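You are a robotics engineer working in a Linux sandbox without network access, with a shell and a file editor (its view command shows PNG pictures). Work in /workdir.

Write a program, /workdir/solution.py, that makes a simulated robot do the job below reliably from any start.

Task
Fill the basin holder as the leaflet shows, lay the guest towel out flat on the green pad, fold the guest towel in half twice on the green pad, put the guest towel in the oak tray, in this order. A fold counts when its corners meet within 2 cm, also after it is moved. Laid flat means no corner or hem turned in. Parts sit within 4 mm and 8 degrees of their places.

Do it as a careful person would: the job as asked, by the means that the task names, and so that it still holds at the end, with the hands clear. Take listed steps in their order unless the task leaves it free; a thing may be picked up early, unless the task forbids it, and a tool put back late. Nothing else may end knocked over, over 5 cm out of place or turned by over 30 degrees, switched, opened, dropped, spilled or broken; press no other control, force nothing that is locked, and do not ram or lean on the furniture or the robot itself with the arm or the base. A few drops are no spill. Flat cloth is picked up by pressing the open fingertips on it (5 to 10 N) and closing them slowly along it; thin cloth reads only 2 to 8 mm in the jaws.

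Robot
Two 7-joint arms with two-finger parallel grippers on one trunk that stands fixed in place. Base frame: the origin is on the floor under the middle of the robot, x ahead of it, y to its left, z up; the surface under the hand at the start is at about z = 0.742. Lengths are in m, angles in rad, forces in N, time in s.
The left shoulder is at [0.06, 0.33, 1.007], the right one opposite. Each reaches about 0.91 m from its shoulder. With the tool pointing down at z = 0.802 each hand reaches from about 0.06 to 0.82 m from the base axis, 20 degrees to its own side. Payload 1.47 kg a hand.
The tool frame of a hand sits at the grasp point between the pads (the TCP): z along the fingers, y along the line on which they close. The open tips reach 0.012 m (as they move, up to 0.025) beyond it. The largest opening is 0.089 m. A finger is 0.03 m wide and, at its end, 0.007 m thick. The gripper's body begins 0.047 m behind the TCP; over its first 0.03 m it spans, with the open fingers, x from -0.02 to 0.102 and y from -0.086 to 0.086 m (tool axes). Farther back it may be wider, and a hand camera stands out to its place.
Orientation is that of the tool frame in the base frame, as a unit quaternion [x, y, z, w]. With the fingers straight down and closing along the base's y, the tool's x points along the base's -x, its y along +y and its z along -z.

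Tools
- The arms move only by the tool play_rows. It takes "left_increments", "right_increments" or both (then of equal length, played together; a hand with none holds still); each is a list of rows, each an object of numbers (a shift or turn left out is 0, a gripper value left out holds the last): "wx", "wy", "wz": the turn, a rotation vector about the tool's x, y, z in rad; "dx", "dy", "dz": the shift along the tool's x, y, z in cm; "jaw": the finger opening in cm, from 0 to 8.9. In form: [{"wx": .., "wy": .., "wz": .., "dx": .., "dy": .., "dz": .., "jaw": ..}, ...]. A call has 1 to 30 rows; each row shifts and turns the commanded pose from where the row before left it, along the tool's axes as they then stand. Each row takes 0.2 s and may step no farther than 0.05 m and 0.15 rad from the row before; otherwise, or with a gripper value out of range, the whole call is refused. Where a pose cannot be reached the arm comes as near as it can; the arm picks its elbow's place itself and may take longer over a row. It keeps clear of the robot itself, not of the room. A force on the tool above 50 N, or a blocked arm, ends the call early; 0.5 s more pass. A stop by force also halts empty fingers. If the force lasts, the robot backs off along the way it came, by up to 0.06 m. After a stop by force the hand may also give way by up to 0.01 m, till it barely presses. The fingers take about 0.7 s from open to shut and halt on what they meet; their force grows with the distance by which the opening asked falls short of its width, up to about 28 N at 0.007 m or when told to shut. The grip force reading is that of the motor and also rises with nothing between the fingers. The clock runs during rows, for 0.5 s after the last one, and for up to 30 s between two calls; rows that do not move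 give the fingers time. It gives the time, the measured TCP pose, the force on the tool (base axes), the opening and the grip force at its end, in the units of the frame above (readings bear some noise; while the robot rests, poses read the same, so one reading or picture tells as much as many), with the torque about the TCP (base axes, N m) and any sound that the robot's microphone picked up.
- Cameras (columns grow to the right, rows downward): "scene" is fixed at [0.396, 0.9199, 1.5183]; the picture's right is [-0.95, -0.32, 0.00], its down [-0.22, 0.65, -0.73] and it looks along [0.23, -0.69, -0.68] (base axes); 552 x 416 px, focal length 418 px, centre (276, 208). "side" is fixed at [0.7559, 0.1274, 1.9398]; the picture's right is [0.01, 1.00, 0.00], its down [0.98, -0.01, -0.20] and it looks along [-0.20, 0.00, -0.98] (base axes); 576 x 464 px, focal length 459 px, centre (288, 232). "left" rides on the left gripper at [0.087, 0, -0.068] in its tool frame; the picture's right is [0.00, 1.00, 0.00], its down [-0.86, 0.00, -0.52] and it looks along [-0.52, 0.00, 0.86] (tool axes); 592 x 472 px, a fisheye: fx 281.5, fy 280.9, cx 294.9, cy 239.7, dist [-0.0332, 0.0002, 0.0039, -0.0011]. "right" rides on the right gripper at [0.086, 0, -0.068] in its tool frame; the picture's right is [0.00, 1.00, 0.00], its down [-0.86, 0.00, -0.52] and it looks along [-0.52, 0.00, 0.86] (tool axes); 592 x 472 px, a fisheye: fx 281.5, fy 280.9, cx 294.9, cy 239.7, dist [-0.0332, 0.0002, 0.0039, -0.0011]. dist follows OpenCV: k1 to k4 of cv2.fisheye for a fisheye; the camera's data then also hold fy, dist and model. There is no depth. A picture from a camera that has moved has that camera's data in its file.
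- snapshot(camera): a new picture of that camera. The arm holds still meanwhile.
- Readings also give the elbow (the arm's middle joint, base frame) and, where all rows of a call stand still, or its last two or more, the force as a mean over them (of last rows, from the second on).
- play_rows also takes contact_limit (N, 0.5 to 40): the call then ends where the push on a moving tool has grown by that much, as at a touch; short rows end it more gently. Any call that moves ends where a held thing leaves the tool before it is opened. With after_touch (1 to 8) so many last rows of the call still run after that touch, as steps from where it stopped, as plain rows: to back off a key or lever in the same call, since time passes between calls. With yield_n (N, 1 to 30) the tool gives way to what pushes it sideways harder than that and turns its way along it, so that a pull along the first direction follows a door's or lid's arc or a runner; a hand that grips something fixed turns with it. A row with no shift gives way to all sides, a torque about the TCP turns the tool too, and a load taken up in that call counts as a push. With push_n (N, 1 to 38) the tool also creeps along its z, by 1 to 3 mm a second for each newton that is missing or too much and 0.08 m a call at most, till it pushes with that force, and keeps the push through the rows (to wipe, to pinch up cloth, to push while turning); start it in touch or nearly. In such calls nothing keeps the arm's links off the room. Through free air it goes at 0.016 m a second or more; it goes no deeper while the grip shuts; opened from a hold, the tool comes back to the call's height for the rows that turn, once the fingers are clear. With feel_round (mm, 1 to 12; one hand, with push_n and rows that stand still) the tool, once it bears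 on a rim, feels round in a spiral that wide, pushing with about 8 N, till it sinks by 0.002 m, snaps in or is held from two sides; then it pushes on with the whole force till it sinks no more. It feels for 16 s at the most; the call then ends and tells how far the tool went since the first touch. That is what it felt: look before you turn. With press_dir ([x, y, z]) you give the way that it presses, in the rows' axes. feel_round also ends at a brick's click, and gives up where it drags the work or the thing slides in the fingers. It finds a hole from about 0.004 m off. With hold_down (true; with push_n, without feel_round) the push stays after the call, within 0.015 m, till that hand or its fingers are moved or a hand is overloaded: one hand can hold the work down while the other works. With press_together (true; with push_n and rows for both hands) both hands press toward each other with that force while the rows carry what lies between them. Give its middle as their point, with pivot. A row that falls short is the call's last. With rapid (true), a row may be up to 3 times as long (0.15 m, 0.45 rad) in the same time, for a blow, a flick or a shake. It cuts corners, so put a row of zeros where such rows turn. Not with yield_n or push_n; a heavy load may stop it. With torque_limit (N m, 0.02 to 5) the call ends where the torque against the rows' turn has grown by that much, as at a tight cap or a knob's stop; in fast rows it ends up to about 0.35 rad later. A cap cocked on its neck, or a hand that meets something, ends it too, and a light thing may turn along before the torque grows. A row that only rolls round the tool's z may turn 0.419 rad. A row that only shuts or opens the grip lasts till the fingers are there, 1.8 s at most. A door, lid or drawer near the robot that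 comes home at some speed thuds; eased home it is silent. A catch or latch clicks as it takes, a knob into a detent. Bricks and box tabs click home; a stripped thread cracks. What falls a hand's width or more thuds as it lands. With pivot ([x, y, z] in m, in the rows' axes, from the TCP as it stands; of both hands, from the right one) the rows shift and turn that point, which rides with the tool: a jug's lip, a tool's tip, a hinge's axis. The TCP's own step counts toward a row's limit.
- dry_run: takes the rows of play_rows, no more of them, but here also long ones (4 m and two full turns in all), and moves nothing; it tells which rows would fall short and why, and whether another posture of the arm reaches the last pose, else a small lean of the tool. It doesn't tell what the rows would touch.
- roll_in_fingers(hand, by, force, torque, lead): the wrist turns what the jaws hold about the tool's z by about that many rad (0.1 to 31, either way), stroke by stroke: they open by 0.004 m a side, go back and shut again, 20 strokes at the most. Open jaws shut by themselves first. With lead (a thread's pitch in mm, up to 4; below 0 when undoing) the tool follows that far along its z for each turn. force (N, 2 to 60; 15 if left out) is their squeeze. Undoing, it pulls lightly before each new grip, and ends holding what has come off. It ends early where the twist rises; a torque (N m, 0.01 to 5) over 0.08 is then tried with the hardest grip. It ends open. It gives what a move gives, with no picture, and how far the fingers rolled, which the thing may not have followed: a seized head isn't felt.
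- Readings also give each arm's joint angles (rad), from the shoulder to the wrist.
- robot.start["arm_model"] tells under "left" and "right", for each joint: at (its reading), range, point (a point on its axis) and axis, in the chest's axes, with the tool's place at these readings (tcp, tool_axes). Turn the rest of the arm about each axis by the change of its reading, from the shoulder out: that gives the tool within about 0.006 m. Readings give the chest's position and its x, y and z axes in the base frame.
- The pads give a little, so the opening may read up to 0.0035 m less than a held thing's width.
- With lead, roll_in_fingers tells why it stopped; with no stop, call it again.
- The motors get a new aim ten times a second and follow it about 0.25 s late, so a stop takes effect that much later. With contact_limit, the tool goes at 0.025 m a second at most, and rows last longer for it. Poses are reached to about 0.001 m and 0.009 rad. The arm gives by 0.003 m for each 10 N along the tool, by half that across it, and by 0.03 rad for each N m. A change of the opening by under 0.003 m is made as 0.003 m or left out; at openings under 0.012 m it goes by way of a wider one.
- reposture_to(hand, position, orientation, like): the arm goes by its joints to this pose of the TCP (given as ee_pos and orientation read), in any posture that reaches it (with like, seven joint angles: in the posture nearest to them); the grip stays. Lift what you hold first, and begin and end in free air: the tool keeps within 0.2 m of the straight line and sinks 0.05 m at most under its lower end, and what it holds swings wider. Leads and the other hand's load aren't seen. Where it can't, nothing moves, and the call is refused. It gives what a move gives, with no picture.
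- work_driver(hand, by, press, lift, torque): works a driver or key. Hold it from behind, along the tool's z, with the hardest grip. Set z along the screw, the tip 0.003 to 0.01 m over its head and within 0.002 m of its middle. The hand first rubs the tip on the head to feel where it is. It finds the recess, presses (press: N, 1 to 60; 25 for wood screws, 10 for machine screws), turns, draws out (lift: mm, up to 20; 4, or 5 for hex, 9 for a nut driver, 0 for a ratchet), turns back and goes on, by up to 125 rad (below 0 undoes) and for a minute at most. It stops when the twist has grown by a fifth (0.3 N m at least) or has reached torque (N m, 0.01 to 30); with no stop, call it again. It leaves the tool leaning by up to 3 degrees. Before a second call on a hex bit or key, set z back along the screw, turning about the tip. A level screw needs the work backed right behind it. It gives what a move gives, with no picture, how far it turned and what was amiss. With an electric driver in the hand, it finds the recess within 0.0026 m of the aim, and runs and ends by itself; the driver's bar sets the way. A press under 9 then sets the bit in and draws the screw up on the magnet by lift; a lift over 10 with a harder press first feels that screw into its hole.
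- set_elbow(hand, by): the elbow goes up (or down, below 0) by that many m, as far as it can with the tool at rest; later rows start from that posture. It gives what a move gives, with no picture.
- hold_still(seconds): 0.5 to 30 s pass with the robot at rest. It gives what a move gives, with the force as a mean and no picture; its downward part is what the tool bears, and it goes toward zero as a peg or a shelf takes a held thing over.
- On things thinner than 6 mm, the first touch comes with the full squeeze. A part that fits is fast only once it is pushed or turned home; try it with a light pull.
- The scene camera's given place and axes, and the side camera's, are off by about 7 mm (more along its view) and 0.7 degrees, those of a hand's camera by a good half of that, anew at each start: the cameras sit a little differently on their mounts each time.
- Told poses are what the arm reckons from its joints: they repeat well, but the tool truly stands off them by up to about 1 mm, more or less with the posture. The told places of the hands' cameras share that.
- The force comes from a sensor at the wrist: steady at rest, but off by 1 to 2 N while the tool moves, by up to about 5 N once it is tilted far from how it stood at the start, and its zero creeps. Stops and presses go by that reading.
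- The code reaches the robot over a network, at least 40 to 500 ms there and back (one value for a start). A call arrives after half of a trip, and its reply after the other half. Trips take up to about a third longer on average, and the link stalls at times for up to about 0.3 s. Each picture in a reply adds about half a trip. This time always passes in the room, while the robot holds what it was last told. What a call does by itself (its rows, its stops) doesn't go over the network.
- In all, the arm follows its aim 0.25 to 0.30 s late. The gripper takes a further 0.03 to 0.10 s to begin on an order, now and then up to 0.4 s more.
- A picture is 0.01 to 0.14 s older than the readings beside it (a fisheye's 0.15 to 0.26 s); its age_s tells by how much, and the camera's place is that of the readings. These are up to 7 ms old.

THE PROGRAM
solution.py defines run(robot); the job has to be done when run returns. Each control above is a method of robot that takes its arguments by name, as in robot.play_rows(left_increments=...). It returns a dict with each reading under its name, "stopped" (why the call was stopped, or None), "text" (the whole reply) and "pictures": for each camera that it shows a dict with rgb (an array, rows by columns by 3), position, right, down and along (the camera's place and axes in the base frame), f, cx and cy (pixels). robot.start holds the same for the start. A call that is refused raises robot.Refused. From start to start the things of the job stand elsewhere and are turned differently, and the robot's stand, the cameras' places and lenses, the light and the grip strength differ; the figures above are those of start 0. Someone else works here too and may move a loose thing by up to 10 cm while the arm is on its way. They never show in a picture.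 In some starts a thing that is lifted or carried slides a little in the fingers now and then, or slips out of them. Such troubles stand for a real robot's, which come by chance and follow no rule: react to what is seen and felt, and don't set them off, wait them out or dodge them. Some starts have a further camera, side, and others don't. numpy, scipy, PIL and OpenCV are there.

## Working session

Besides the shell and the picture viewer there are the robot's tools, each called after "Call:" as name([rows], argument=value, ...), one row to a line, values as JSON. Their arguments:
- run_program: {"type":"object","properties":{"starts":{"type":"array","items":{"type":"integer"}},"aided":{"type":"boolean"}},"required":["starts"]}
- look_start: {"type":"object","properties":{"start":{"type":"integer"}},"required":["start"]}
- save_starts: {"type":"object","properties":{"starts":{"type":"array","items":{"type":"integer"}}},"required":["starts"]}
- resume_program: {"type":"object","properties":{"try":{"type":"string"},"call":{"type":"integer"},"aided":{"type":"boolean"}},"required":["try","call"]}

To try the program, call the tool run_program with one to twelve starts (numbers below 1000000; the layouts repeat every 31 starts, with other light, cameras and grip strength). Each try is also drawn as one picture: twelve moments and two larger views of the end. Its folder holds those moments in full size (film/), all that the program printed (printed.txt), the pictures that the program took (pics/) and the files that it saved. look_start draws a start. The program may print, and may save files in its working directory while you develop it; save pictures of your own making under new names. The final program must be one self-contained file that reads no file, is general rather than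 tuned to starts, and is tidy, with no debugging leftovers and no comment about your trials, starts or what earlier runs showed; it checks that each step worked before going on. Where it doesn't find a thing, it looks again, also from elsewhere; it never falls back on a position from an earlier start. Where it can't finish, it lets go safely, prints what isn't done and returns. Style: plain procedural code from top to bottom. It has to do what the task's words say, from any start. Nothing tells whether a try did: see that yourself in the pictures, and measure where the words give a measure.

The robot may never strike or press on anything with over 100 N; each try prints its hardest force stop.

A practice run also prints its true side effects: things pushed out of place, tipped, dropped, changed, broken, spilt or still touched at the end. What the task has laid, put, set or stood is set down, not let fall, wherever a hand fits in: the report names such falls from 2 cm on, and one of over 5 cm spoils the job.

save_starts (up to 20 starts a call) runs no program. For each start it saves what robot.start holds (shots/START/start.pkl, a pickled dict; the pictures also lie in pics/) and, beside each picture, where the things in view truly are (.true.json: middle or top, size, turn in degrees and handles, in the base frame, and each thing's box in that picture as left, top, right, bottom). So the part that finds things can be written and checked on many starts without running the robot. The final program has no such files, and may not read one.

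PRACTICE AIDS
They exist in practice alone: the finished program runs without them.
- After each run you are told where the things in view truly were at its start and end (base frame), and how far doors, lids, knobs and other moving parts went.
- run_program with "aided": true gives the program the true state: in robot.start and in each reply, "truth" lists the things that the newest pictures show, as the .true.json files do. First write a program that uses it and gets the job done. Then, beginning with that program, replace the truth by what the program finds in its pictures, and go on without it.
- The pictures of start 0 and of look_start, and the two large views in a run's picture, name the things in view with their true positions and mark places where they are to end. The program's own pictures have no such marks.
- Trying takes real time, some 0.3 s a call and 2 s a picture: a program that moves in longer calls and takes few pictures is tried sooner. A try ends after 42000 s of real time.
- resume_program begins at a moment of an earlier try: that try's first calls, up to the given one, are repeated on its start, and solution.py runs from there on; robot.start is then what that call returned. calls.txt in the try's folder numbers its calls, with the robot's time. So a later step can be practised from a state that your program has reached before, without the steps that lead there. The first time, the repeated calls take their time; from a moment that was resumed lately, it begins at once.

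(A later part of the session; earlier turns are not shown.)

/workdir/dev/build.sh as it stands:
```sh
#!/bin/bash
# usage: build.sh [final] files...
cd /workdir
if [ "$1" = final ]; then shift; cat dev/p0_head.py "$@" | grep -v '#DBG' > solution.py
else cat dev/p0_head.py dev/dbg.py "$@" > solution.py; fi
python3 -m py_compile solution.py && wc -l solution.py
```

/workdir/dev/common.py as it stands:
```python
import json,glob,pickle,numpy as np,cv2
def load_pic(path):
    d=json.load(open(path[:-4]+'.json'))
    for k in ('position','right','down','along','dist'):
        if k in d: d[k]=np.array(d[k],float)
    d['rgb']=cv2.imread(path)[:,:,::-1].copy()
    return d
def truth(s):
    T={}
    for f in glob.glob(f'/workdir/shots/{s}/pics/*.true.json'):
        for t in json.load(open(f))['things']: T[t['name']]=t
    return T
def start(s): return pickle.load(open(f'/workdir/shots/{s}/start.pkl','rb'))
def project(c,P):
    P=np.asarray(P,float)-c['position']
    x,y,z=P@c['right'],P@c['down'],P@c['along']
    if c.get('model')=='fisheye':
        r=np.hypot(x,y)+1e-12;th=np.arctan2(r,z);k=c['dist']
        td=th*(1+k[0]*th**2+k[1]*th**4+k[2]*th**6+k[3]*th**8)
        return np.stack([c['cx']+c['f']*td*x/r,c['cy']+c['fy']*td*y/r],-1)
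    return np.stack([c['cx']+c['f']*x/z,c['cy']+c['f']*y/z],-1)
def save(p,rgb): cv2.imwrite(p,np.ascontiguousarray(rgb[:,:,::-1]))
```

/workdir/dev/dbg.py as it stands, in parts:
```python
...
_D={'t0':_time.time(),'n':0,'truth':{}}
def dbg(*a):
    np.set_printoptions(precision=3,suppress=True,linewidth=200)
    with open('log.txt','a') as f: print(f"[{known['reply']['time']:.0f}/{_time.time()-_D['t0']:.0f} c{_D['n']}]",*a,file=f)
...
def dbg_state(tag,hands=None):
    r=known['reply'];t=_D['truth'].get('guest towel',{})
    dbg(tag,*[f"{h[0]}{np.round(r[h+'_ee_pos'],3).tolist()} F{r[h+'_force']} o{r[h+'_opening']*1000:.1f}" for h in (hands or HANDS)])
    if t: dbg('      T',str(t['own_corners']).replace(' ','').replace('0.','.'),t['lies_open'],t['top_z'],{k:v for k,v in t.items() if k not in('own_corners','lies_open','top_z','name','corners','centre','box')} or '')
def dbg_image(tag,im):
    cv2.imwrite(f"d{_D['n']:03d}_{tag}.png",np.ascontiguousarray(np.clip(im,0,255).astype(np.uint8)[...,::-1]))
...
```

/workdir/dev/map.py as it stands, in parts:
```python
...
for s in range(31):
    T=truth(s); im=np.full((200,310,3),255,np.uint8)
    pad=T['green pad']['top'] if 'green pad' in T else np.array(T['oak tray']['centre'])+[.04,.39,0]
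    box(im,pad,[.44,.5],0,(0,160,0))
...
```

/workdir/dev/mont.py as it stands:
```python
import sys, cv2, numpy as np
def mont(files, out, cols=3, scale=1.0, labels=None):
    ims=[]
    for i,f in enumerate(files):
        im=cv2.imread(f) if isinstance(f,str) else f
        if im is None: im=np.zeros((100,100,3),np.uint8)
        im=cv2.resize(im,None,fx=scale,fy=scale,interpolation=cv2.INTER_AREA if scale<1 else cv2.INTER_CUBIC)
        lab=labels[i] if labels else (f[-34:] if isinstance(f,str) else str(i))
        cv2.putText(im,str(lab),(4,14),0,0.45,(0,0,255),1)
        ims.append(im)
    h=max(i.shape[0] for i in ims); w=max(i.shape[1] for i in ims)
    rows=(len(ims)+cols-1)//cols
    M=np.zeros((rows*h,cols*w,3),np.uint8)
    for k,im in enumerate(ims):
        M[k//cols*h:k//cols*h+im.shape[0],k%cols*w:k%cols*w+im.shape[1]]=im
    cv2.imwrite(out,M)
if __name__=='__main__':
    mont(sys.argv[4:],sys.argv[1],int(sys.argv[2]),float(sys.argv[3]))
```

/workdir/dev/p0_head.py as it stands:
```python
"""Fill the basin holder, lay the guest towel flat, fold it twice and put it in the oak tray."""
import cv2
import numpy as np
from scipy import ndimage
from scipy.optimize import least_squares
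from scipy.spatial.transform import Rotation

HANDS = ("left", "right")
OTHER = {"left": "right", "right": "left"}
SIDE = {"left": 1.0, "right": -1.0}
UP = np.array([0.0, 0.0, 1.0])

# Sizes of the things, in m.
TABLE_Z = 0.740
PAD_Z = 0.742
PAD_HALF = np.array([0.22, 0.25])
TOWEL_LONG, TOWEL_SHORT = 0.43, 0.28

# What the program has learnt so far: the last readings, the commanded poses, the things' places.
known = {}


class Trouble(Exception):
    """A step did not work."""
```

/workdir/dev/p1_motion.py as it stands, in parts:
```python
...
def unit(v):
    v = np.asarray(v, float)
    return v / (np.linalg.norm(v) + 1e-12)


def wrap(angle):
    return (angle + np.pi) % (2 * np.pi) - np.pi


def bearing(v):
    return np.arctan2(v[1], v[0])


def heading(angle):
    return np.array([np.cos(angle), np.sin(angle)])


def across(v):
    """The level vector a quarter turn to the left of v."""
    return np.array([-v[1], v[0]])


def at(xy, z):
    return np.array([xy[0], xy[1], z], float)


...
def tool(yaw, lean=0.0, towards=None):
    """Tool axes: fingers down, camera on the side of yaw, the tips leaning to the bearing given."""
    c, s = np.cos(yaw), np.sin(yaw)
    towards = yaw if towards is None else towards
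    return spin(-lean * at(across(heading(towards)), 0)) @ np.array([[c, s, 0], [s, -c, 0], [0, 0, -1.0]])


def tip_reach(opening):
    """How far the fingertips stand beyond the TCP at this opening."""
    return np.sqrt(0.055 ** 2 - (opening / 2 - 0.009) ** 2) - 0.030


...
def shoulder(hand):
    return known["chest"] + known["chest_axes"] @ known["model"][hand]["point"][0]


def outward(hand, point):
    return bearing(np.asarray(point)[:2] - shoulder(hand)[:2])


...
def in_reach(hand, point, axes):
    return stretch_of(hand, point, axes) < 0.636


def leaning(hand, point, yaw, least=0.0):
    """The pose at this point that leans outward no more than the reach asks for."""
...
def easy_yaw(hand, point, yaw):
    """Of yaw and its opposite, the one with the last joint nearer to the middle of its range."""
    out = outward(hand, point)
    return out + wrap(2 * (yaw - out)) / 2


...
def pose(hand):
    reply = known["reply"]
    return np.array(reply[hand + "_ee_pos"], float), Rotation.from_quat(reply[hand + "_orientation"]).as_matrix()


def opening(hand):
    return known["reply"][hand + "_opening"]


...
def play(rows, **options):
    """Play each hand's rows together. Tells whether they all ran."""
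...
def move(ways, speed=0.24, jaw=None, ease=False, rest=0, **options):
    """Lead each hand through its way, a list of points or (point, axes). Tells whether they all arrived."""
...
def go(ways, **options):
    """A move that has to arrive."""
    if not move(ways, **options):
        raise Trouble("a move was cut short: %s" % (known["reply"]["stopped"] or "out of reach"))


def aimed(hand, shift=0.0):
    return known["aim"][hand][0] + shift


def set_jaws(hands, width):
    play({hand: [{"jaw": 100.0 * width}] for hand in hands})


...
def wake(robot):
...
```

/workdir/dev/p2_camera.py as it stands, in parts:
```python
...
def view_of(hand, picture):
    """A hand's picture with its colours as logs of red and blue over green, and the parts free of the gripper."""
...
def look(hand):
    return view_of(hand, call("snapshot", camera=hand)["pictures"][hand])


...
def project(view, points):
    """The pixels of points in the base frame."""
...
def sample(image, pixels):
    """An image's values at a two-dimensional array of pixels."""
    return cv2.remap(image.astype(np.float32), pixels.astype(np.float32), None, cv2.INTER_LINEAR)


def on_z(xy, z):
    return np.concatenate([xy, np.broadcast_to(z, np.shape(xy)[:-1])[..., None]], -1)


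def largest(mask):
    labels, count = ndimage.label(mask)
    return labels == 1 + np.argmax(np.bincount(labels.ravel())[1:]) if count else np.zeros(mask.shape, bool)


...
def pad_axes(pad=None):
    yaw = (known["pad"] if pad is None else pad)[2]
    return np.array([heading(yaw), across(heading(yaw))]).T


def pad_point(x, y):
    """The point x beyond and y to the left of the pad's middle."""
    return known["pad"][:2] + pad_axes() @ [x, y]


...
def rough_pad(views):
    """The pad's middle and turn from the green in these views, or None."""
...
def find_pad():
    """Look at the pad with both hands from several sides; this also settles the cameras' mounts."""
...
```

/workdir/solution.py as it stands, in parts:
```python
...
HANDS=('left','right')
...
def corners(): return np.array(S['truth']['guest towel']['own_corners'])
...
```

```bash
cd /workdir; python3 - <<'E'
import re
s=open('dev/map.py').read()
s=s.replace("T=truth(s); im","T=truth(s); T={**(truth(s+31) if s<9 else {}),**T}; im").replace("np.array(T['oak tray']['centre'])+[.04,.39,0]","(np.array(T['oak tray']['centre'])+[.04,.39,0] if 'oak tray' in T else np.array(T['guest towel']['centre'])+[.04,.05,0])")
open('dev/map.py','w').write(s)
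E
python3 dev/map.py | tail -12
```

```text
12 [ 0.628 -0.05 ] [[-0.19, 0.35], [-0.13, 0.4], [0.03, 0.22], [-0.02, 0.17]]
14 [0.628 0.   ] [[0.0, 0.35], [0.02, 0.28], [-0.21, 0.21], [-0.23, 0.28]]
17 [0.642 0.088] [[-0.18, 0.26], [-0.25, 0.25], [-0.28, 0.49], [-0.21, 0.5]]
18 [ 0.628 -0.05 ] [[0.07, 0.37], [0.09, 0.3], [-0.15, 0.24], [-0.16, 0.31]]
20 [0.678 0.05 ] [[0.03, 0.33], [0.05, 0.26], [-0.19, 0.2], [-0.21, 0.27]]
22 [ 0.578 -0.05 ] [[-0.15, 0.31], [-0.12, 0.37], [0.1, 0.26], [0.06, 0.2]]
23 [ 0.678 -0.05 ] [[0.03, 0.14], [-0.03, 0.18], [0.1, 0.39], [0.16, 0.35]]
24 [ 0.528 -0.1  ] [[-0.11, 0.18], [-0.18, 0.18], [-0.2, 0.42], [-0.13, 0.43]]
26 [ 0.678 -0.05 ] [[0.02, 0.35], [0.02, 0.28], [-0.22, 0.26], [-0.23, 0.33]]
27 [0.528 0.   ] [[0.04, 0.31], [0.04, 0.24], [-0.2, 0.24], [-0.2, 0.31]]
28 [0.628 0.   ] [[0.09, 0.31], [0.09, 0.23], [-0.15, 0.22], [-0.16, 0.29]]
30 [0.628 0.   ] [[0.03, 0.15], [-0.04, 0.15], [-0.07, 0.39], [-0.0, 0.4]]
```

View /workdir/v/map.png

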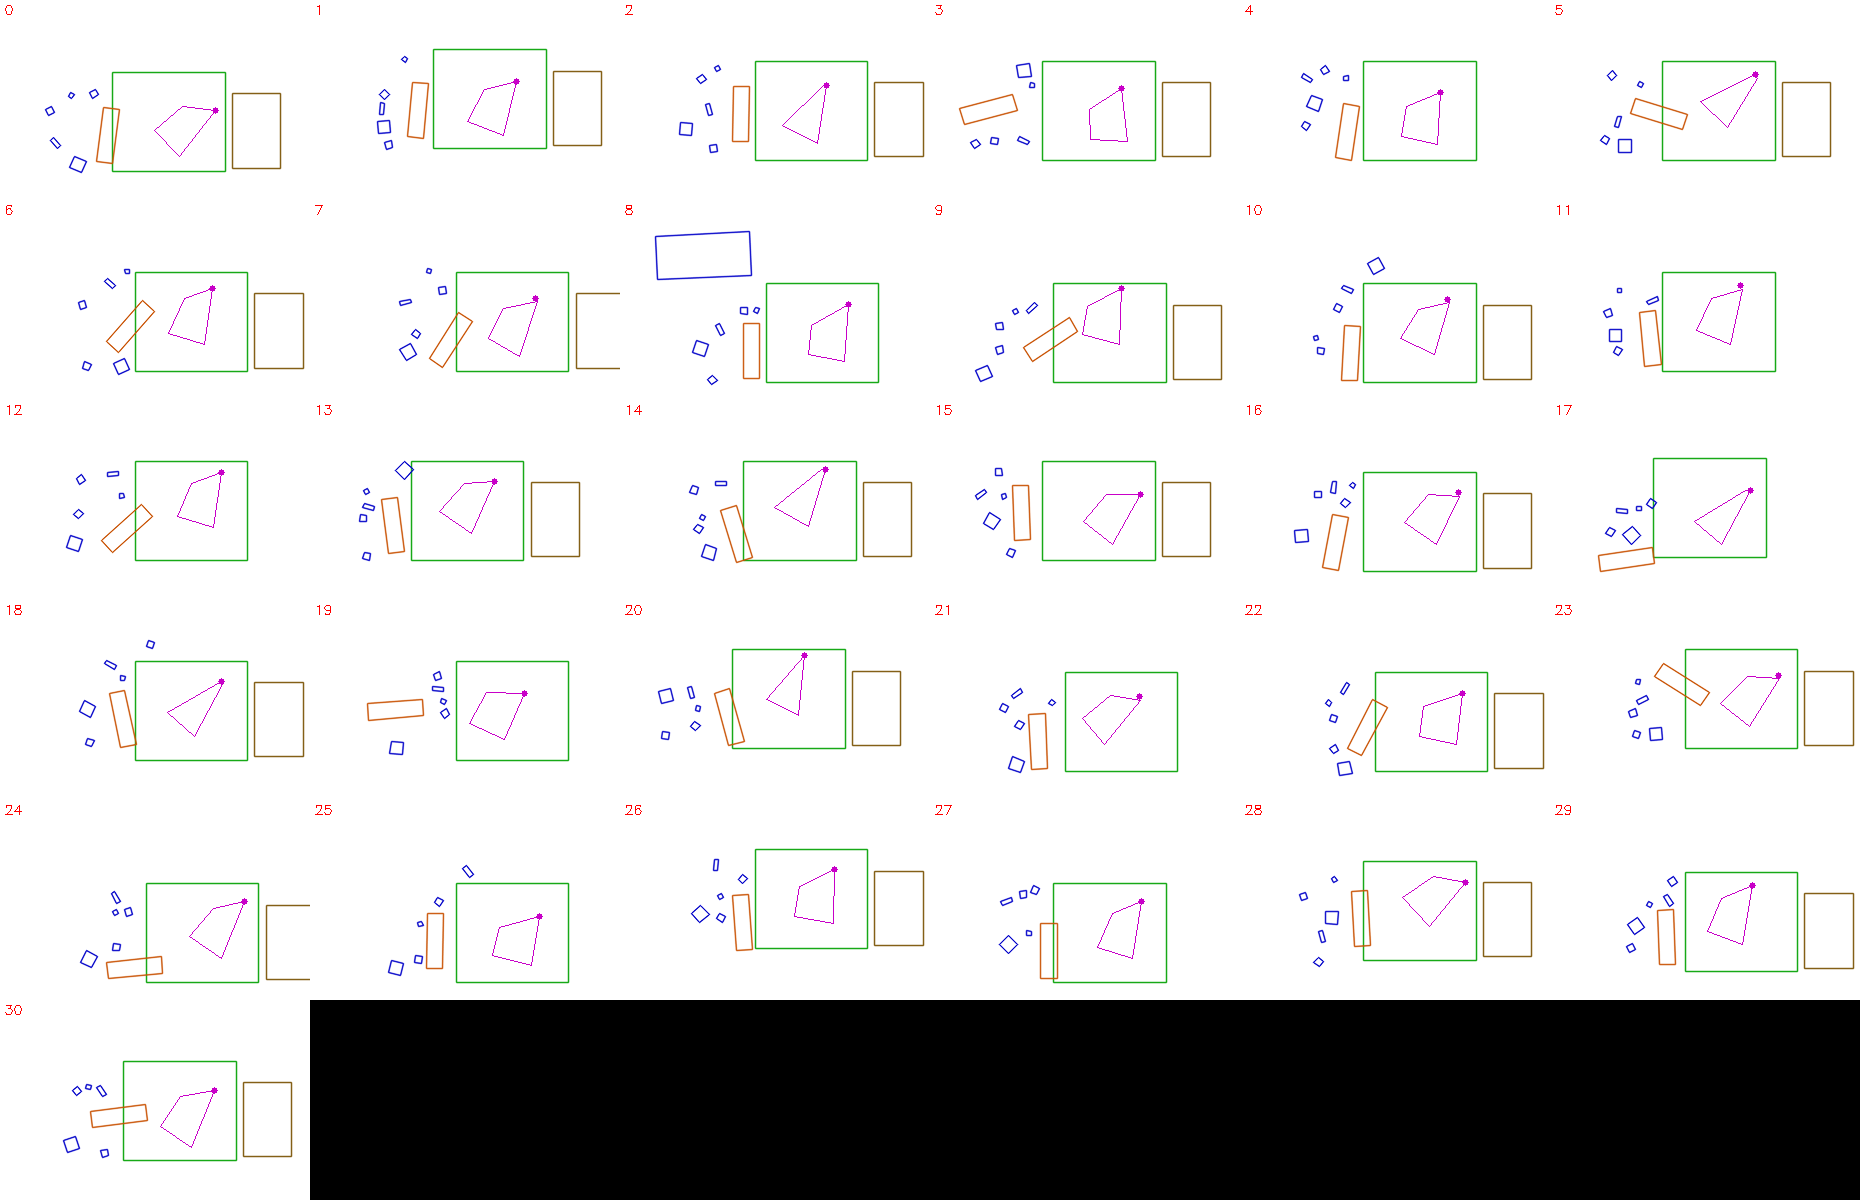

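```bash
cd /workdir
cat > dev/p4_towel.py <<'E'
# ---------------------------------------------------------------- seeing the towel

CELL = 0.002
CELLS = np.moveaxis(np.mgrid[0.2:1.1:CELL, -0.75:0.5:CELL], 0, -1)


def towel_colour(view):
    strength = view["red"] + view["blue"]
    core = ndimage.binary_opening(view["free"] & (strength > 0.72) & (view["blue"] > 0.3), iterations=2)
    return ndimage.binary_propagation(core, mask=view["free"] & (strength > 0.5) & (view["blue"] > 0.2))


def towel_cells(views, z):
    """The cells of the table's map at the height z that are towel in a view and bare in none."""
    cloth, bare = np.zeros(CELLS.shape[:2], bool), np.zeros(CELLS.shape[:2], bool)
    for view in views:
        pixels, mask = project(view, on_z(CELLS, z)), towel_colour(view)
        cloth |= sample(mask, pixels) > 0.5
        bare |= sample(view["free"] & ~mask & (view["light"] > 4.0), pixels) > 0.5
    return ndimage.binary_fill_holes(largest(ndimage.binary_opening(cloth & ~bare, iterations=1)))


def lookout(hand, middle):
    """The pose from which this hand's camera sees the table round middle."""
    yaw = -SIDE[hand] * np.pi / 2
    return at(middle + [0, SIDE[hand] * 0.21], 0.98), tool(yaw, 0.42)


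def survey(hands=HANDS, z=PAD_Z + 0.005, middle=None):
    """Raise the hands given, look at the towel with them, and give its cells."""
    middle = known["spot"] if middle is None else middle
    ways = {hand: [at(aimed(hand), max(aimed(hand)[2], 0.88)), lookout(hand, middle)] for hand in hands}
    go(ways, jaw=0.088, rest=1)
    cells = towel_cells([look(hand) for hand in hands], z)
    dbg_map(cells)  #DBG
    if cells.sum() * CELL ** 2 < 0.008:
        raise Trouble("the towel is not in view")
    return cells


def outline_of(cells):
    """The outline of these cells, anticlockwise, as points one cell apart."""
    line = max(cv2.findContours(cells.astype(np.uint8), cv2.RETR_EXTERNAL, cv2.CHAIN_APPROX_NONE)[0], key=len)[:, 0]
    line = ndimage.gaussian_filter1d(CELLS[line[:, 1], line[:, 0]], 1.2, axis=0, mode="wrap")
    if cv2.contourArea(line.astype(np.float32), oriented=True) < 0:
        line = line[::-1]
    run = np.r_[0, np.cumsum(np.linalg.norm(np.diff(line, axis=0), axis=1))]
    return np.stack([np.interp(np.arange(0, run[-1], CELL), run, line[:, k]) for k in (0, 1)], -1)


def tips_of(cells):
    """The outline's corners: each one's place, its angle, and the ways and straight lengths of its two edges."""
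    line = outline_of(cells)
    forth, back = np.roll(line, -10, 0) - line, np.roll(line, 10, 0) - line
    angles = (bearing(back.T) - bearing(forth.T)) % (2 * np.pi)
    tips = []
    for index in np.flatnonzero((angles < 2.35) & (angles == ndimage.minimum_filter1d(angles, 17, mode="wrap"))):
        tip = {"place": line[index]}
        for name, sense in (("forth", 1), ("back", -1)):
            edge = line[(index + sense * np.arange(3, 100)) % len(line)]
            tip[name] = unit(edge[12:20].mean(0) - edge[:6].mean(0))
            off = np.abs((edge - edge[:20].mean(0)) @ across(tip[name])) > 0.004 + 0.25 * CELL * np.arange(len(edge))
            tip[name + "_length"] = CELL * (3 + np.argmax(np.r_[off, True]))
        tip["angle"] = (bearing(tip["back"]) - bearing(tip["forth"])) % (2 * np.pi)
        tip["inward"] = heading(bearing(tip["forth"]) + tip["angle"] / 2)
        tips.append(tip)
    return tips


def squareness(tip):
    """From 0 to 1: how much a tip looks like a corner of the cloth."""
    return np.exp(-((tip["angle"] - np.pi / 2) / 0.5) ** 2) * min(1, min(tip["forth_length"], tip["back_length"]) / 0.05)


def rectangle_of(cells):
    """The middle, the way of the long side (leftward), the two lengths, and the share that the cells fill."""
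    middle, size, degrees = cv2.minAreaRect(outline_of(cells).astype(np.float32))
    way = heading(np.radians(degrees + (90 if size[0] < size[1] else 0)))
    return np.array(middle), way * np.sign(way[1]), max(size), min(size), cells.sum() * CELL ** 2 / np.prod(size)


def pinch_place(cells, tip, yaw, width):
    """The place nearest to a tip where both fingertips stand on the cloth."""
    near = np.linalg.norm(CELLS - tip["place"], axis=-1) < 0.09
    places = CELLS[near & cells]
    feet = np.array([a * heading(yaw) + b * across(heading(yaw))
                     for a in (-0.013, 0, 0.013) for b in (-width / 2 - 0.006, 0, width / 2 + 0.006)])
    index = np.rint((places[:, None] + feet - CELLS[0, 0]) / CELL).astype(int)
    index = np.clip(index, 0, np.array(cells.shape) - 1)
    misses = (~cells[index[..., 0], index[..., 1]]).sum(1)
    return places[np.argmin(0.012 * misses + np.linalg.norm(places - tip["place"], axis=1))]


# ---------------------------------------------------------------- handling cloth

PINCH = 0.04


def holds_cloth(hand):
    return 0.0012 < opening(hand) < 0.035


def standing(hand, place, yaw, width, z):
    """The pose whose fingertips stand at this place; beyond the upright reach it leans outward."""
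    for lean in np.arange(0, 1.1, 0.05):
        axes = tool(yaw, lean) if lean == 0 else tool(outward(hand, place), lean)
        point = at(place, z) - tip_reach(width) * axes[:, 2] + 0.014 * axes[:, 0] * min(1, lean / 0.1)
        if in_reach(hand, point, axes):
            return point, axes
    raise Trouble("the towel is out of reach")


def pinch(grips, width=PINCH, z=PAD_Z + 0.012, push=7.0):
    """Press the open fingertips on the cloth at each hand's (place, yaw) and close them slowly."""
    poses = {hand: standing(hand, place, yaw, width, z) for hand, (place, yaw) in grips.items()}
    go({hand: [(point + 0.08 * UP, axes), (point + 0.025 * UP, axes)] for hand, (point, axes) in poses.items()}, jaw=width)
    move({hand: [point] for hand, (point, _) in poses.items()}, speed=0.06)
    dbg_state("above", list(grips))  #DBG
    rows = [{"dz": 0.0}] * 3 + [{"jaw": 100.0 * w} for w in np.linspace(width, 0, 5)[1:]]
    play({hand: rows for hand in grips}, push_n=push)
    dbg_state("shut", list(grips))  #DBG
    known["aim"].update({hand: pose(hand) for hand in grips})
    go({hand: [aimed(hand, 0.03 * UP)] for hand in grips}, speed=0.1)
    if not all(holds_cloth(hand) for hand in grips):
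        raise Trouble("a pinch caught no cloth")


def carry(ways, **options):
    """A move with the towel in these hands."""
    go(ways, **options)
    if not all(holds_cloth(hand) for hand in ways):
        raise Trouble("the towel slipped out of the fingers")


def draw_taut(along, most):
    """Draw the hands apart till the cloth between them pulls, up to the span given; give the span."""
    span = (aimed("left") - aimed("right"))[:2] @ along
    ways = {hand: [aimed(hand, at(SIDE[hand] * along * (most - span) / 2, 0))] for hand in HANDS}
    if not move(ways, speed=0.025, contact_limit=2.5):
        dbg_state("taut")  #DBG
        carry({hand: [aimed(hand, at(-SIDE[hand] * along * 0.002, 0))] for hand in HANDS})
    if not all(holds_cloth(hand) for hand in HANDS):
        raise Trouble("the towel slipped out of the fingers")
    return (aimed("left") - aimed("right"))[:2] @ along


def hang_poses(ends, yaws, way, hang, drag):
    """The poses from which cloth that hangs so far is laid, moving along way, to these ends."""
    return {hand: leaning(hand, at(ends[hand] - way * (hang + drag), PAD_Z + hang + 0.03), yaws[hand]) for hand in ends}


def lay_down(ends, yaws, way, z):
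    """Lower the hanging cloth along a slope, so that it trails behind the hands."""
    carry({hand: [leaning(hand, at(ends[hand] - 0.025 * way, z + 0.012), yaws[hand]), leaning(hand, at(ends[hand], z), yaws[hand])]
           for hand in ends}, speed=0.16)


def unpinch(hands, way, width=PINCH):
    """Open the fingers on the cloth so that the leading one smooths the pleat out."""
    rows = {}
    for hand in hands:
        shift = 100 * known["aim"][hand][1].T @ at(way * width / 8, 0)
        rows[hand] = [dict(zip(("dx", "dy", "dz", "jaw"), [*shift.tolist(), 100.0 * w])) for w in np.linspace(0, width, 5)[1:] + 0.004]
    play(rows)
    dbg_state("opened")  #DBG
    known["aim"].update({hand: pose(hand) for hand in hands})
    go({hand: [aimed(hand, 0.05 * UP)] for hand in hands}, speed=0.12)


def let_go():
    """Put down whatever cloth the hands hold, and open them."""
    known["aim"] = {hand: pose(hand) for hand in HANDS}
    for hand in HANDS:
        if holds_cloth(hand):
            place = known["spot"] + [0, SIDE[hand] * 0.13]
            yaw = bearing(known["aim"][hand][1][:, 0])
            move({hand: [leaning(hand, at(place, max(aimed(hand)[2], 0.86)), yaw), leaning(hand, at(place, 0.83), yaw)]}, speed=0.15)
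            move({hand: [aimed(hand, -0.055 * UP)]}, contact_limit=4)
    set_jaws(HANDS, 0.05)


# ---------------------------------------------------------------- laying the towel flat

def inward_yaw(hand, along):
    return bearing(-SIDE[hand] * along)


def lay_long_edge(yaws, insets, span, sense):
    """Hang the towel by the long edge in the hands and lay it on its spot, away from the robot if sense is 1."""
    along = known["along"]
    way = -sense * across(along)
    inset = np.mean([insets[hand][1] for hand in HANDS])
    middle = known["spot"] + way * (TOWEL_SHORT / 2 - inset - PINCH / 2) + along * (insets["right"][0] - insets["left"][0]) / 2
    full = TOWEL_LONG - insets["left"][0] - insets["right"][0]
    span = min(span, full - 0.02)
    tops = hang_poses({hand: middle + SIDE[hand] * along * span / 2 for hand in HANDS}, yaws, way, TOWEL_SHORT - inset, 0.03)
    carry({hand: [aimed(hand, 0.04 * UP), tops[hand]] for hand in HANDS}, speed=0.2)
    span = draw_taut(along, full + 0.004)
    dbg_state("hung %.3f of %.3f" % (span, full))  #DBG
    lay_down({hand: middle + SIDE[hand] * along * span / 2 for hand in HANDS}, yaws, way, PAD_Z + 0.004 + tip_reach(0))
    dbg_state("laid")  #DBG
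    unpinch(HANDS, way)


def shake_out(cells):
    """Open a heap: hang it by a tip, then by its diagonal, then by a long edge."""
    spot, along, far = known["spot"], known["along"], -across(known["along"])
    middle = CELLS[cells].mean(0)
    tips = [tip for tip in tips_of(cells) if np.linalg.norm(tip["place"] - shoulder("right")[:2]) < 0.87]
    if not tips:
        raise Trouble("no tip of the towel is in reach")
    tip = max(tips, key=lambda tip: np.linalg.norm(tip["place"] - middle) + 0.04 * squareness(tip) - 0.03 * tip["angle"]
              - 0.25 * (tip["place"] - middle) @ along)
    yaw = easy_yaw("right", tip["place"], bearing(tip["inward"]))
    place = pinch_place(cells, tip, yaw, PINCH)
    dbg("tip", tip["place"], tip["angle"], place)  #DBG
    go({"left": [(at(spot + 0.3 * along - 0.08 * far, 1.0), tool(-np.pi / 2))]})
    pinch({"right": (place, yaw)})
    camera_at_tip = known["aim"]["right"][1][:2, 0] @ tip["inward"] < 0
    yaws = {"left": inward_yaw("left", along), "right": bearing(-along if camera_at_tip else along)}
    right_inset = np.linalg.norm(place - tip["place"])

    # Hung by any point, the towel's lowest point is a corner; it is drawn out as the tail of a strip.
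    yaw = bearing(known["aim"]["right"][1][:, 0])
    line = spot - 0.03 * far
    carry({"right": [aimed("right", 0.08 * UP), leaning("right", at(line - 0.02 * along, 1.14), yaw),
                     leaning("right", at(line + 0.04 * along, 1.26), yaw)]}, speed=0.2)
    carry({"right": [leaning("right", at(line - 0.08 * along, 1.10), yaw), leaning("right", at(line - 0.38 * along, 0.93), yaws["right"])]}, speed=0.17)
    dbg_state("strip")  #DBG
    cells = survey(["left"], middle=line - 0.05 * along)
    tip = max(tips_of(cells), key=lambda tip: (tip["place"] - line) @ along + 0.02 * squareness(tip))
    yaw = yaws["left"] + wrap(2 * (bearing(tip["inward"]) - yaws["left"])) / 2
    place = pinch_place(cells, tip, yaw, PINCH)
    dbg("tail", tip["place"], tip["angle"], place)  #DBG
    pinch({"left": (place, yaw)})

    # Laid down by the diagonal, the towel shows its other two corners.
    diagonal = np.hypot(TOWEL_LONG, TOWEL_SHORT)
    full = diagonal - right_inset - np.linalg.norm(place - tip["place"])
    left_end = spot - 0.13 * far + 0.15 * along
    ends = {"left": left_end, "right": left_end - along * (full - 0.015)}
    tops = hang_poses(ends, yaws, -far, TOWEL_LONG * TOWEL_SHORT / diagonal, 0.03)
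    carry({hand: [aimed(hand, 0.05 * UP), tops[hand]] for hand in HANDS}, speed=0.2)
    dbg_state("diagonal %.3f" % full)  #DBG
    lay_down(ends, yaws, -far, 0.795)
    dbg_state("W")  #DBG
    set_jaws(["left"], PINCH)
    cells = survey(["left"], middle=spot - 0.05 * along)
    tips = [tip for tip in tips_of(cells) if (tip["place"] - ends["right"]) @ along > 0.22 and (tip["place"] - left_end) @ far > 0.08]
    if not tips:
        raise Trouble("the towel shows no side corner")
    tip = max(tips, key=lambda tip: (tip["place"] - left_end) @ far + 0.05 * squareness(tip))
    yaw = bearing(tip["back"])
    place = pinch_place(cells, tip, yaw, PINCH)
    dbg("side", tip["place"], tip["angle"], place)  #DBG
    pinch({"left": (place, yaw)})
    offset = place - tip["place"]
    insets = {"left": (offset @ tip["back"], abs(offset @ across(tip["back"]))), "right": (0.8 * right_inset, 0.55 * right_inset)}
    lay_long_edge(yaws, insets, TOWEL_LONG, 1)
    return 1


def long_edge(cells, last_sense):
    """The left and right tip of the long edge to take up next and the sense to lay it in, or None."""
    best, best_score = None, 0.2
    tips = tips_of(cells)
    for first in tips:
        for second in tips:
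            chord = second["place"] - first["place"]
            length, way = np.linalg.norm(chord), unit(chord)
            if not 0.3 < length < TOWEL_LONG + 0.025 or abs(way @ known["along"]) < 0.7:
                continue
            if ((CELLS[cells] - first["place"]) @ across(way) < -0.06).mean() > 0.02:
                continue
            sense = int(np.sign(way @ known["along"]))
            score = np.sqrt(squareness(first) * squareness(second)) * (length / TOWEL_LONG) ** 2
            score *= max(0, min(first["forth"] @ way, -second["back"] @ way)) * (0.6 if sense == last_sense else 1)
            if score > best_score:
                best, best_score = (({"right": first, "left": second} if sense > 0 else {"left": first, "right": second}), sense), score
    dbg("long edge", best_score, best and (best[1], [(t["place"], round(t["angle"], 2)) for t in best[0].values()]))  #DBG
    return best


def lay_again(cells, tips, sense):
    """Pinch both corners of a long edge and lay the towel anew."""
    grips, insets = {}, {}
    for hand, tip in tips.items():
        edge = tip["back"] if SIDE[hand] == sense else tip["forth"]
        grips[hand] = pinch_place(cells, tip, bearing(edge), PINCH), bearing(edge)
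        offset = grips[hand][0] - tip["place"]
        insets[hand] = offset @ edge, abs(offset @ across(edge))
    dbg("insets", insets)  #DBG
    pinch(grips)
    span = np.linalg.norm(grips["left"][0] - grips["right"][0])
    lay_long_edge({hand: inward_yaw(hand, known["along"]) for hand in HANDS}, insets, span, sense)


def is_flat(cells):
    _, _, long, short, fill = rectangle_of(cells)
    dbg("rectangle", *rectangle_of(cells), cells.sum() * CELL ** 2)  #DBG
    return long > TOWEL_LONG - 0.012 and short > TOWEL_SHORT - 0.012 and fill > 0.97


E
cat >> dev/dbg.py <<'E'
def dbg_map(cells):
    im=np.zeros(cells.shape+(3,),np.uint8); im[cells]=(170,100,190)
    px=lambda p:(int(round((p[1]-CELLS[0,0,1])/CELL)),int(round((p[0]-CELLS[0,0,0])/CELL)))
    cv2.polylines(im,[np.array([px(pad_point(a*PAD_HALF[0],b*PAD_HALF[1])) for a,b in((1,1),(1,-1),(-1,-1),(-1,1))])],True,(0,160,0),1)
    if cells.sum()>500:
        for t in tips_of(cells): cv2.circle(im,px(t['place']),3,(255,255,0),-1)
    for c in _D['truth'].get('guest towel',{}).get('own_corners',[]): cv2.circle(im,px(c),6,(0,255,255),1)
    dbg_image('map',im[::-1,::-1][70:420,60:560]); dbg_state('seen',[]) 
E
cat > dev/e4.py <<'E'
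def run(robot):
    wake(robot)
    if "truth" in robot.start: _D['truth'].update({t['name']:t for t in robot.start['truth']})
    find_pad()
    dbg('pad',known['pad'],_D['truth'].get('green pad'))
    known["along"]=pad_axes()[:,1]
    known["spot"]=pad_point(max(-0.06,0.57-known["pad"][0]),-0.01)
    sense=0;n=0
    for attempt in range(5):
        try:
            cells=survey()
            if is_flat(cells) and n>=2: break
            edge=long_edge(cells,sense)
            if edge:
                sense=edge[1]; lay_again(cells,*edge); n+=1
            else: sense=shake_out(cells)
        except Trouble as e:
            dbg('TROUBLE',e); dbg_state('trouble'); let_go()
        if attempt>=2: break
    is_flat(survey())
    print(_D['truth']['guest towel']['lies_open'])
E
dev/build.sh dev/p1_motion.py dev/p2_camera.py dev/p4_towel.py dev/e4.py
python3 - <<'E'
import sys,glob; sys.path.insert(0,'dev')
from common import load_pic,truth,start,save
exec(open('solution.py').read())
import os
class R: pass
os.chdir('v')
for s in (2,13):
    R.start=start(s); wake(R)
    vs=[view_of(f[:-4].split('_')[-1],load_pic(f)) for f in sorted(glob.glob(f'../runs/006_start{s}/pics/*t.png'))]
    known['pad']=rough_pad(vs[:2]+vs[-2:]); known['along']=np.array([0,1.])
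    for i,v in enumerate([[vs[2]],[vs[3]],vs[-2:]]):
        c=towel_cells(v,.747); _D['n']=s*10+i; dbg_map(c); print([(np.round(t['place'],3).tolist(),round(t['angle'],2),round(squareness(t),2)) for t in tips_of(c)])
    print(long_edge(c,-1)); print(rectangle_of(c))
E
python3 dev/mont.py v/a.png 3 1 v/d*_map.png; rm v/d*_map.png
```

```text
776 solution.py
[([0.457, -0.478], np.float64(1.15), np.float64(0.49)), ([0.604, -0.025], np.float64(1.96), np.float64(0.55)), ([0.516, 0.019], np.float64(1.51), np.float64(0.99))]
[([0.334, -0.469], np.float64(0.27), np.float64(0.0)), ([0.386, -0.435], np.float64(2.39), np.float64(0.01)), ([0.561, -0.249], np.float64(1.91), np.float64(0.63)), ([0.649, -0.039], np.float64(1.59), np.float64(1.0)), ([0.411, 0.082], np.float64(0.89), np.float64(0.16)), ([0.439, -0.037], np.float64(2.1), np.float64(0.32)), ([0.427, -0.115], np.float64(2.13), np.float64(0.29))]
[([0.403, -0.28], np.float64(1.21), np.float64(0.6)), ([0.489, -0.292], np.float64(2.72), np.float64(0.01)), ([0.564, -0.305], np.float64(1.63), np.float64(0.98)), ([0.703, 0.087], np.float64(1.59), np.float64(1.0)), ([0.521, 0.129], np.float64(3.08), np.float64(0.0)), ([0.457, 0.131], np.float64(1.18), np.float64(0.55)), ([0.419, -0.234], np.float64(3.52), np.float64(0.0))]
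({'right': {'place': array([ 0.564, -0.305]), 'forth': array([0.579, 0.815]), 'forth_length': np.float64(0.2), 'back': array([-0.85 ,  0.527]), 'back_length': np.float64(0.08600000000000001), 'angle': np.float64(1.6326549731282824), 'inward': array([-0.198,  0.98 ])}, 'left': {'place': array([0.703, 0.087]), 'forth': array([-0.978,  0.207]), 'forth_length': np.float64(0.2), 'back': array([-0.192, -0.981]), 'back_length': np.float64(0.2), 'angle': np.float64(1.5860574983755793), 'inward': array([-0.834, -0.552])}}, 1)
(array([ 0.554, -0.091]), array([0.132, 0.991]), 0.42635253071784973, 0.25245165824890137, np.float64(0.8164751577268015))
[([0.482, -0.264], np.float64(1.32), np.float64(0.78)), ([0.617, 0.156], np.float64(1.99), np.float64(0.5)), ([0.543, 0.193], np.float64(1.61), np.float64(0.99))]
[([0.364, -0.275], np.float64(1.12), np.float64(0.44)), ([0.41, -0.278], np.float64(1.83), np.float64(0.09)), ([0.599, -0.12], np.float64(1.63), np.float64(0.98)), ([0.663, 0.118], np.float64(1.66), np.float64(0.97)), ([0.417, 0.237], np.float64(0.96), np.float64(0.22))]
[([0.419, -0.134], np.float64(1.41), np.float64(0.11)), ([0.473, -0.151], np.float64(2.64), np.float64(0.01)), ([0.595, -0.119], np.float64(1.64), np.float64(0.98)), ([0.669, 0.107], np.float64(1.51), np.float64(0.98)), ([0.441, 0.234], np.float64(1.39), np.float64(0.88)), ([0.411, -0.108], np.float64(1.26), np.float64(0.08))]
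None
(array([0.504, 0.025]), array([0.316, 0.949]), 0.3579690456390381, 0.26269474625587463, np.float64(0.6280108785307742))
```

View /workdir/v/a.png

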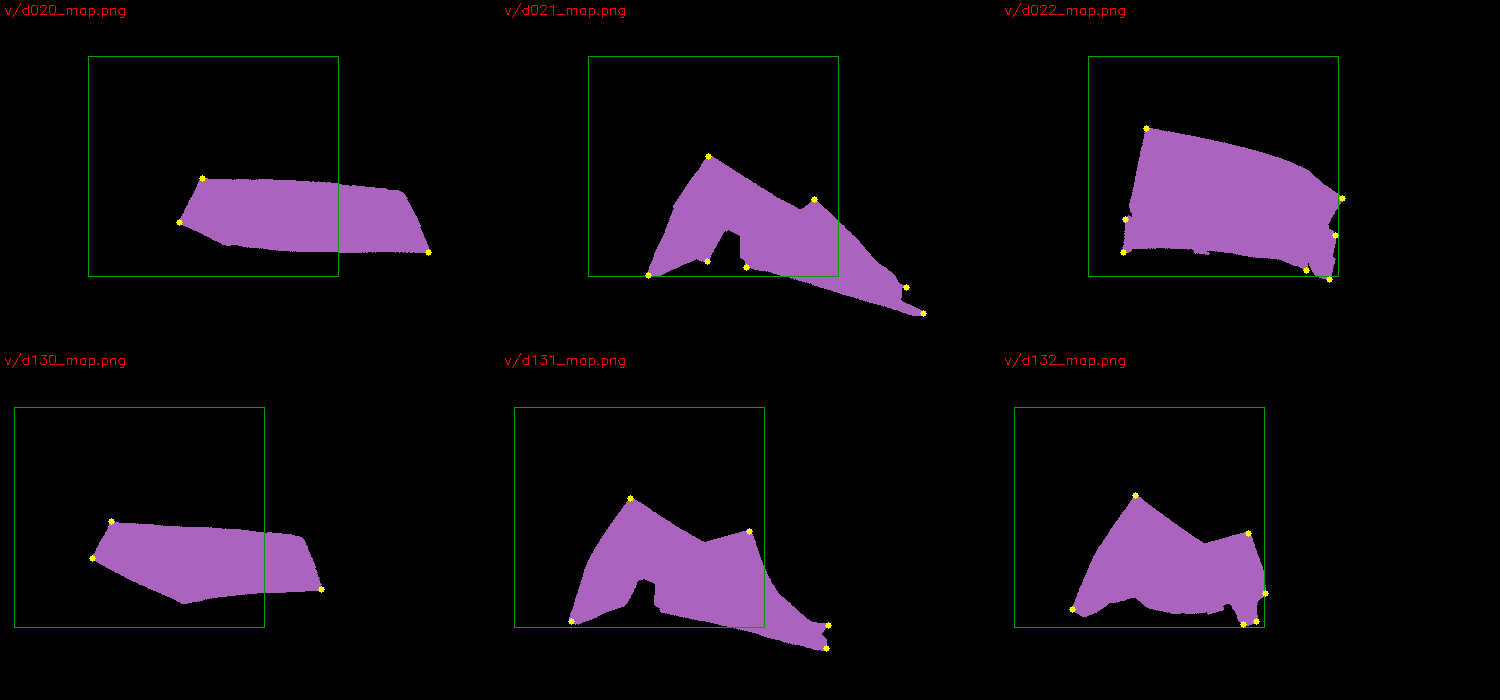

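```bash
cd /workdir; python3 - <<'E'
s=open('dev/p4_towel.py').read()
old=s[s.index('        tip = {"place": line[index]}'):s.index('        tip["inward"]')]
new='''        tip, feet = {"place": line[index]}, []
        for name, sense in (("forth", 1), ("back", -1)):
            edge = line[(index + sense * np.arange(3, 100)) % len(line)]
            tip[name] = unit(edge[12:20].mean(0) - edge[:6].mean(0))
            off = np.abs((edge - edge[:20].mean(0)) @ across(tip[name])) > 0.004 + 0.25 * CELL * np.arange(len(edge))
            tip[name + "_length"] = CELL * (3 + np.argmax(np.r_[off, True]))
            feet.append(edge[:6].mean(0) @ across(tip[name]) - sense * CELL / 2)
        meeting = np.linalg.lstsq([across(tip["forth"]), across(tip["back"])], feet, rcond=None)[0]
        if np.linalg.norm(meeting - tip["place"]) < 0.01:
            tip["place"] = meeting
        tip["angle"] = (bearing(tip["back"]) - bearing(tip["forth"])) % (2 * np.pi)
'''
s=s.replace(old,new)
open('dev/p4_towel.py','w').write(s)
E
dev/build.sh dev/p1_motion.py dev/p2_camera.py dev/p4_towel.py dev/e4.py
```

```text
780 solution.py
```

Call:
run_program(starts=[2,13,16,26], aided=true)

```text
start 2: the program ran to its end; ended at 124 s after 67 calls; force stops 1, the hardest at 60 N; side effects: none; picture: runs/007_start2/film.png
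truly, at the start (base frame, m): basin holder middle [0.614, 0.261, 0.755], turned -1.0 degrees; toothbrush tube middle [0.815, 0.367, 0.79], turned -60.0 degrees; tooth beaker middle [0.547, 0.507, 0.783], turned -5.0 degrees; mouthwash bottle middle [0.77, 0.438, 0.782], turned -53.0 degrees; hand cream bottle middle [0.461, 0.385, 0.782], turned 97.0 degrees; wrapped soap middle [0.632, 0.404, 0.762], turned 103.0 degrees; guest towel middle [0.594, -0.033, 0.764], its own corners [[0.475, -0.03, 0.745], [0.566, -0.099, 0.745], [0.742, -0.119, 0.745], [0.503, -0.047, 0.793]], 26% lying open; green pad top [0.628, -0.05, 0.742], turned -90.0 degrees; towel tray top [0.588, -0.44, 0.746], turned -90.0 degrees; oak tray middle [0.588, -0.44, 0.754], turned -90.0 degrees
truly, at the end (base frame, m): basin holder middle [0.614, 0.261, 0.755], turned -1.0 degrees; toothbrush tube middle [0.815, 0.367, 0.79], turned -60.0 degrees; tooth beaker middle [0.547, 0.507, 0.783], turned -5.0 degrees; mouthwash bottle middle [0.77, 0.438, 0.782], turned -53.0 degrees; hand cream bottle middle [0.461, 0.385, 0.782], turned 97.0 degrees; wrapped soap middle [0.632, 0.404, 0.762], turned 103.0 degrees; guest towel middle [0.579, -0.058, 0.746], its own corners [[0.455, 0.159, 0.749], [0.702, 0.144, 0.745], [0.701, -0.281, 0.745], [0.444, -0.259, 0.745]], 90% lying open; green pad top [0.628, -0.05, 0.742], turned -90.0 degrees; towel tray top [0.588, -0.44, 0.746], turned -90.0 degrees; oak tray middle [0.588, -0.44, 0.754], turned -90.0 degrees
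0.9

start 13: the program ran to its end; ended at 125 s after 64 calls; force stops 0; side effects: none; picture: runs/007_start13/film.png
truly, at the start (base frame, m): basin holder middle [0.563, 0.431, 0.755], turned -172.0 degrees; toothbrush tube middle [0.713, 0.548, 0.79], turned -65.0 degrees; tooth beaker middle [0.808, 0.38, 0.783], turned -133.0 degrees; mouthwash bottle middle [0.425, 0.547, 0.782], turned -13.0 degrees; hand cream bottle middle [0.595, 0.564, 0.782], turned -95.0 degrees; wrapped soap middle [0.644, 0.538, 0.762], turned 164.0 degrees; guest towel middle [0.645, 0.107, 0.763], its own corners [[0.529, 0.129, 0.745], [0.616, 0.033, 0.746], [0.756, -0.021, 0.745], [0.547, 0.109, 0.793]], 27% lying open; green pad top [0.628, 0.1, 0.742], turned -90.0 degrees; towel tray top [0.588, -0.29, 0.746], turned -90.0 degrees; oak tray middle [0.588, -0.29, 0.754], turned -90.0 degrees
truly, at the end (base frame, m): basin holder middle [0.563, 0.431, 0.755], turned -172.0 degrees; toothbrush tube middle [0.713, 0.548, 0.79], turned -65.0 degrees; tooth beaker middle [0.808, 0.38, 0.783], turned -133.0 degrees; mouthwash bottle middle [0.425, 0.547, 0.782], turned -13.0 degrees; hand cream bottle middle [0.595, 0.564, 0.782], turned -95.0 degrees; wrapped soap middle [0.644, 0.538, 0.762], turned 164.0 degrees; guest towel middle [0.58, 0.084, 0.749], its own corners [[0.449, 0.283, 0.748], [0.664, 0.298, 0.745], [0.621, -0.119, 0.745], [0.486, -0.027, 0.751]], 68% lying open; green pad top [0.628, 0.1, 0.742], turned -90.0 degrees; towel tray top [0.587, -0.29, 0.746], turned -90.0 degrees; oak tray middle [0.587, -0.29, 0.754], turned -90.0 degrees
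0.68

start 16: the program ran to its end; ended at 186 s after 85 calls; force stops 0; side effects: none; picture: runs/007_start16/film.png
truly, at the start (base frame, m): basin holder middle [0.487, 0.376, 0.755], turned 169.0 degrees; toothbrush tube middle [0.742, 0.298, 0.79], turned -118.0 degrees; tooth beaker middle [0.516, 0.526, 0.783], turned 95.0 degrees; mouthwash bottle middle [0.663, 0.332, 0.782], turned -37.0 degrees; hand cream bottle middle [0.7, 0.453, 0.782], turned -178.0 degrees; wrapped soap middle [0.732, 0.384, 0.762], turned 84.0 degrees; guest towel middle [0.595, -0.053, 0.765], its own corners [[0.478, -0.033, 0.745], [0.563, -0.124, 0.745], [0.707, -0.17, 0.745], [0.496, -0.054, 0.779]], 26% lying open; green pad top [0.578, 0.0, 0.742], turned -90.0 degrees; towel tray top [0.538, -0.39, 0.746], turned -90.0 degrees; oak tray middle [0.538, -0.39, 0.754], turned -90.0 degrees
truly, at the end (base frame, m): basin holder middle [0.487, 0.376, 0.755], turned 169.0 degrees; toothbrush tube middle [0.742, 0.298, 0.79], turned -118.0 degrees; tooth beaker middle [0.516, 0.526, 0.783], turned 95.0 degrees; mouthwash bottle middle [0.663, 0.332, 0.782], turned -37.0 degrees; hand cream bottle middle [0.7, 0.453, 0.782], turned -178.0 degrees; wrapped soap middle [0.732, 0.384, 0.762], turned 84.0 degrees; guest towel middle [0.531, -0.041, 0.754], its own corners [[0.464, 0.19, 0.745], [0.68, 0.039, 0.745], [0.548, -0.182, 0.767], [0.545, -0.045, 0.762]], 49% lying open; green pad top [0.578, 0.0, 0.742], turned -90.0 degrees; towel tray top [0.538, -0.39, 0.746], turned -90.0 degrees; oak tray middle [0.538, -0.39, 0.754], turned -90.0 degrees
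0.49

start 26: the program crashed; ended at 80 s after 41 calls; force stops 0; side effects: none; picture: runs/007_start26/film.png
truly, at the start (base frame, m): basin holder middle [0.576, 0.256, 0.755], turned 4.0 degrees; toothbrush tube middle [0.691, 0.353, 0.79], turned -60.0 degrees; tooth beaker middle [0.613, 0.443, 0.783], turned 42.0 degrees; mouthwash bottle middle [0.769, 0.254, 0.782], turned 46.0 degrees; hand cream bottle middle [0.596, 0.351, 0.782], turned -32.0 degrees; wrapped soap middle [0.831, 0.374, 0.762], turned 86.0 degrees; guest towel middle [0.665, -0.075, 0.764], its own corners [[0.568, -0.132, 0.745], [0.661, -0.153, 0.751], [0.811, -0.154, 0.747], [0.582, -0.107, 0.798]], 27% lying open; green pad top [0.678, -0.05, 0.742], turned -90.0 degrees; towel tray top [0.638, -0.44, 0.746], turned -90.0 degrees; oak tray middle [0.638, -0.44, 0.754], turned -90.0 degrees
truly, at the end (base frame, m): basin holder middle [0.576, 0.256, 0.755], turned 4.0 degrees; toothbrush tube middle [0.691, 0.353, 0.79], turned -60.0 degrees; tooth beaker middle [0.613, 0.443, 0.783], turned 42.0 degrees; mouthwash bottle middle [0.769, 0.254, 0.782], turned 46.0 degrees; hand cream bottle middle [0.596, 0.351, 0.782], turned -32.0 degrees; wrapped soap middle [0.831, 0.374, 0.762], turned 86.0 degrees; guest towel middle [0.583, -0.082, 0.751], its own corners [[0.666, 0.136, 0.752], [0.519, 0.032, 0.75], [0.643, -0.203, 0.75], [0.704, -0.286, 0.745]], 62% lying open; green pad top [0.678, -0.05, 0.742], turned -90.0 degrees; towel tray top [0.638, -0.441, 0.746], turned -90.0 degrees; oak tray middle [0.638, -0.441, 0.754], turned -90.0 degrees
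Traceback (most recent call last):
  File "solution.py", line 779, in run
    is_flat(survey())
            ~~~~~~^^
  File "solution.py", line 485, in survey
    go(ways, jaw=0.088, rest=1)
    ~~^^^^^^^^^^^^^^^^^^^^^^^^^
  File "solution.py", line 243, in go
    raise Trouble("a move was cut short: %s" % (known["reply"]["stopped"] or "out of reach"))
<run_path>.Trouble: a move was cut short: out of reach
```

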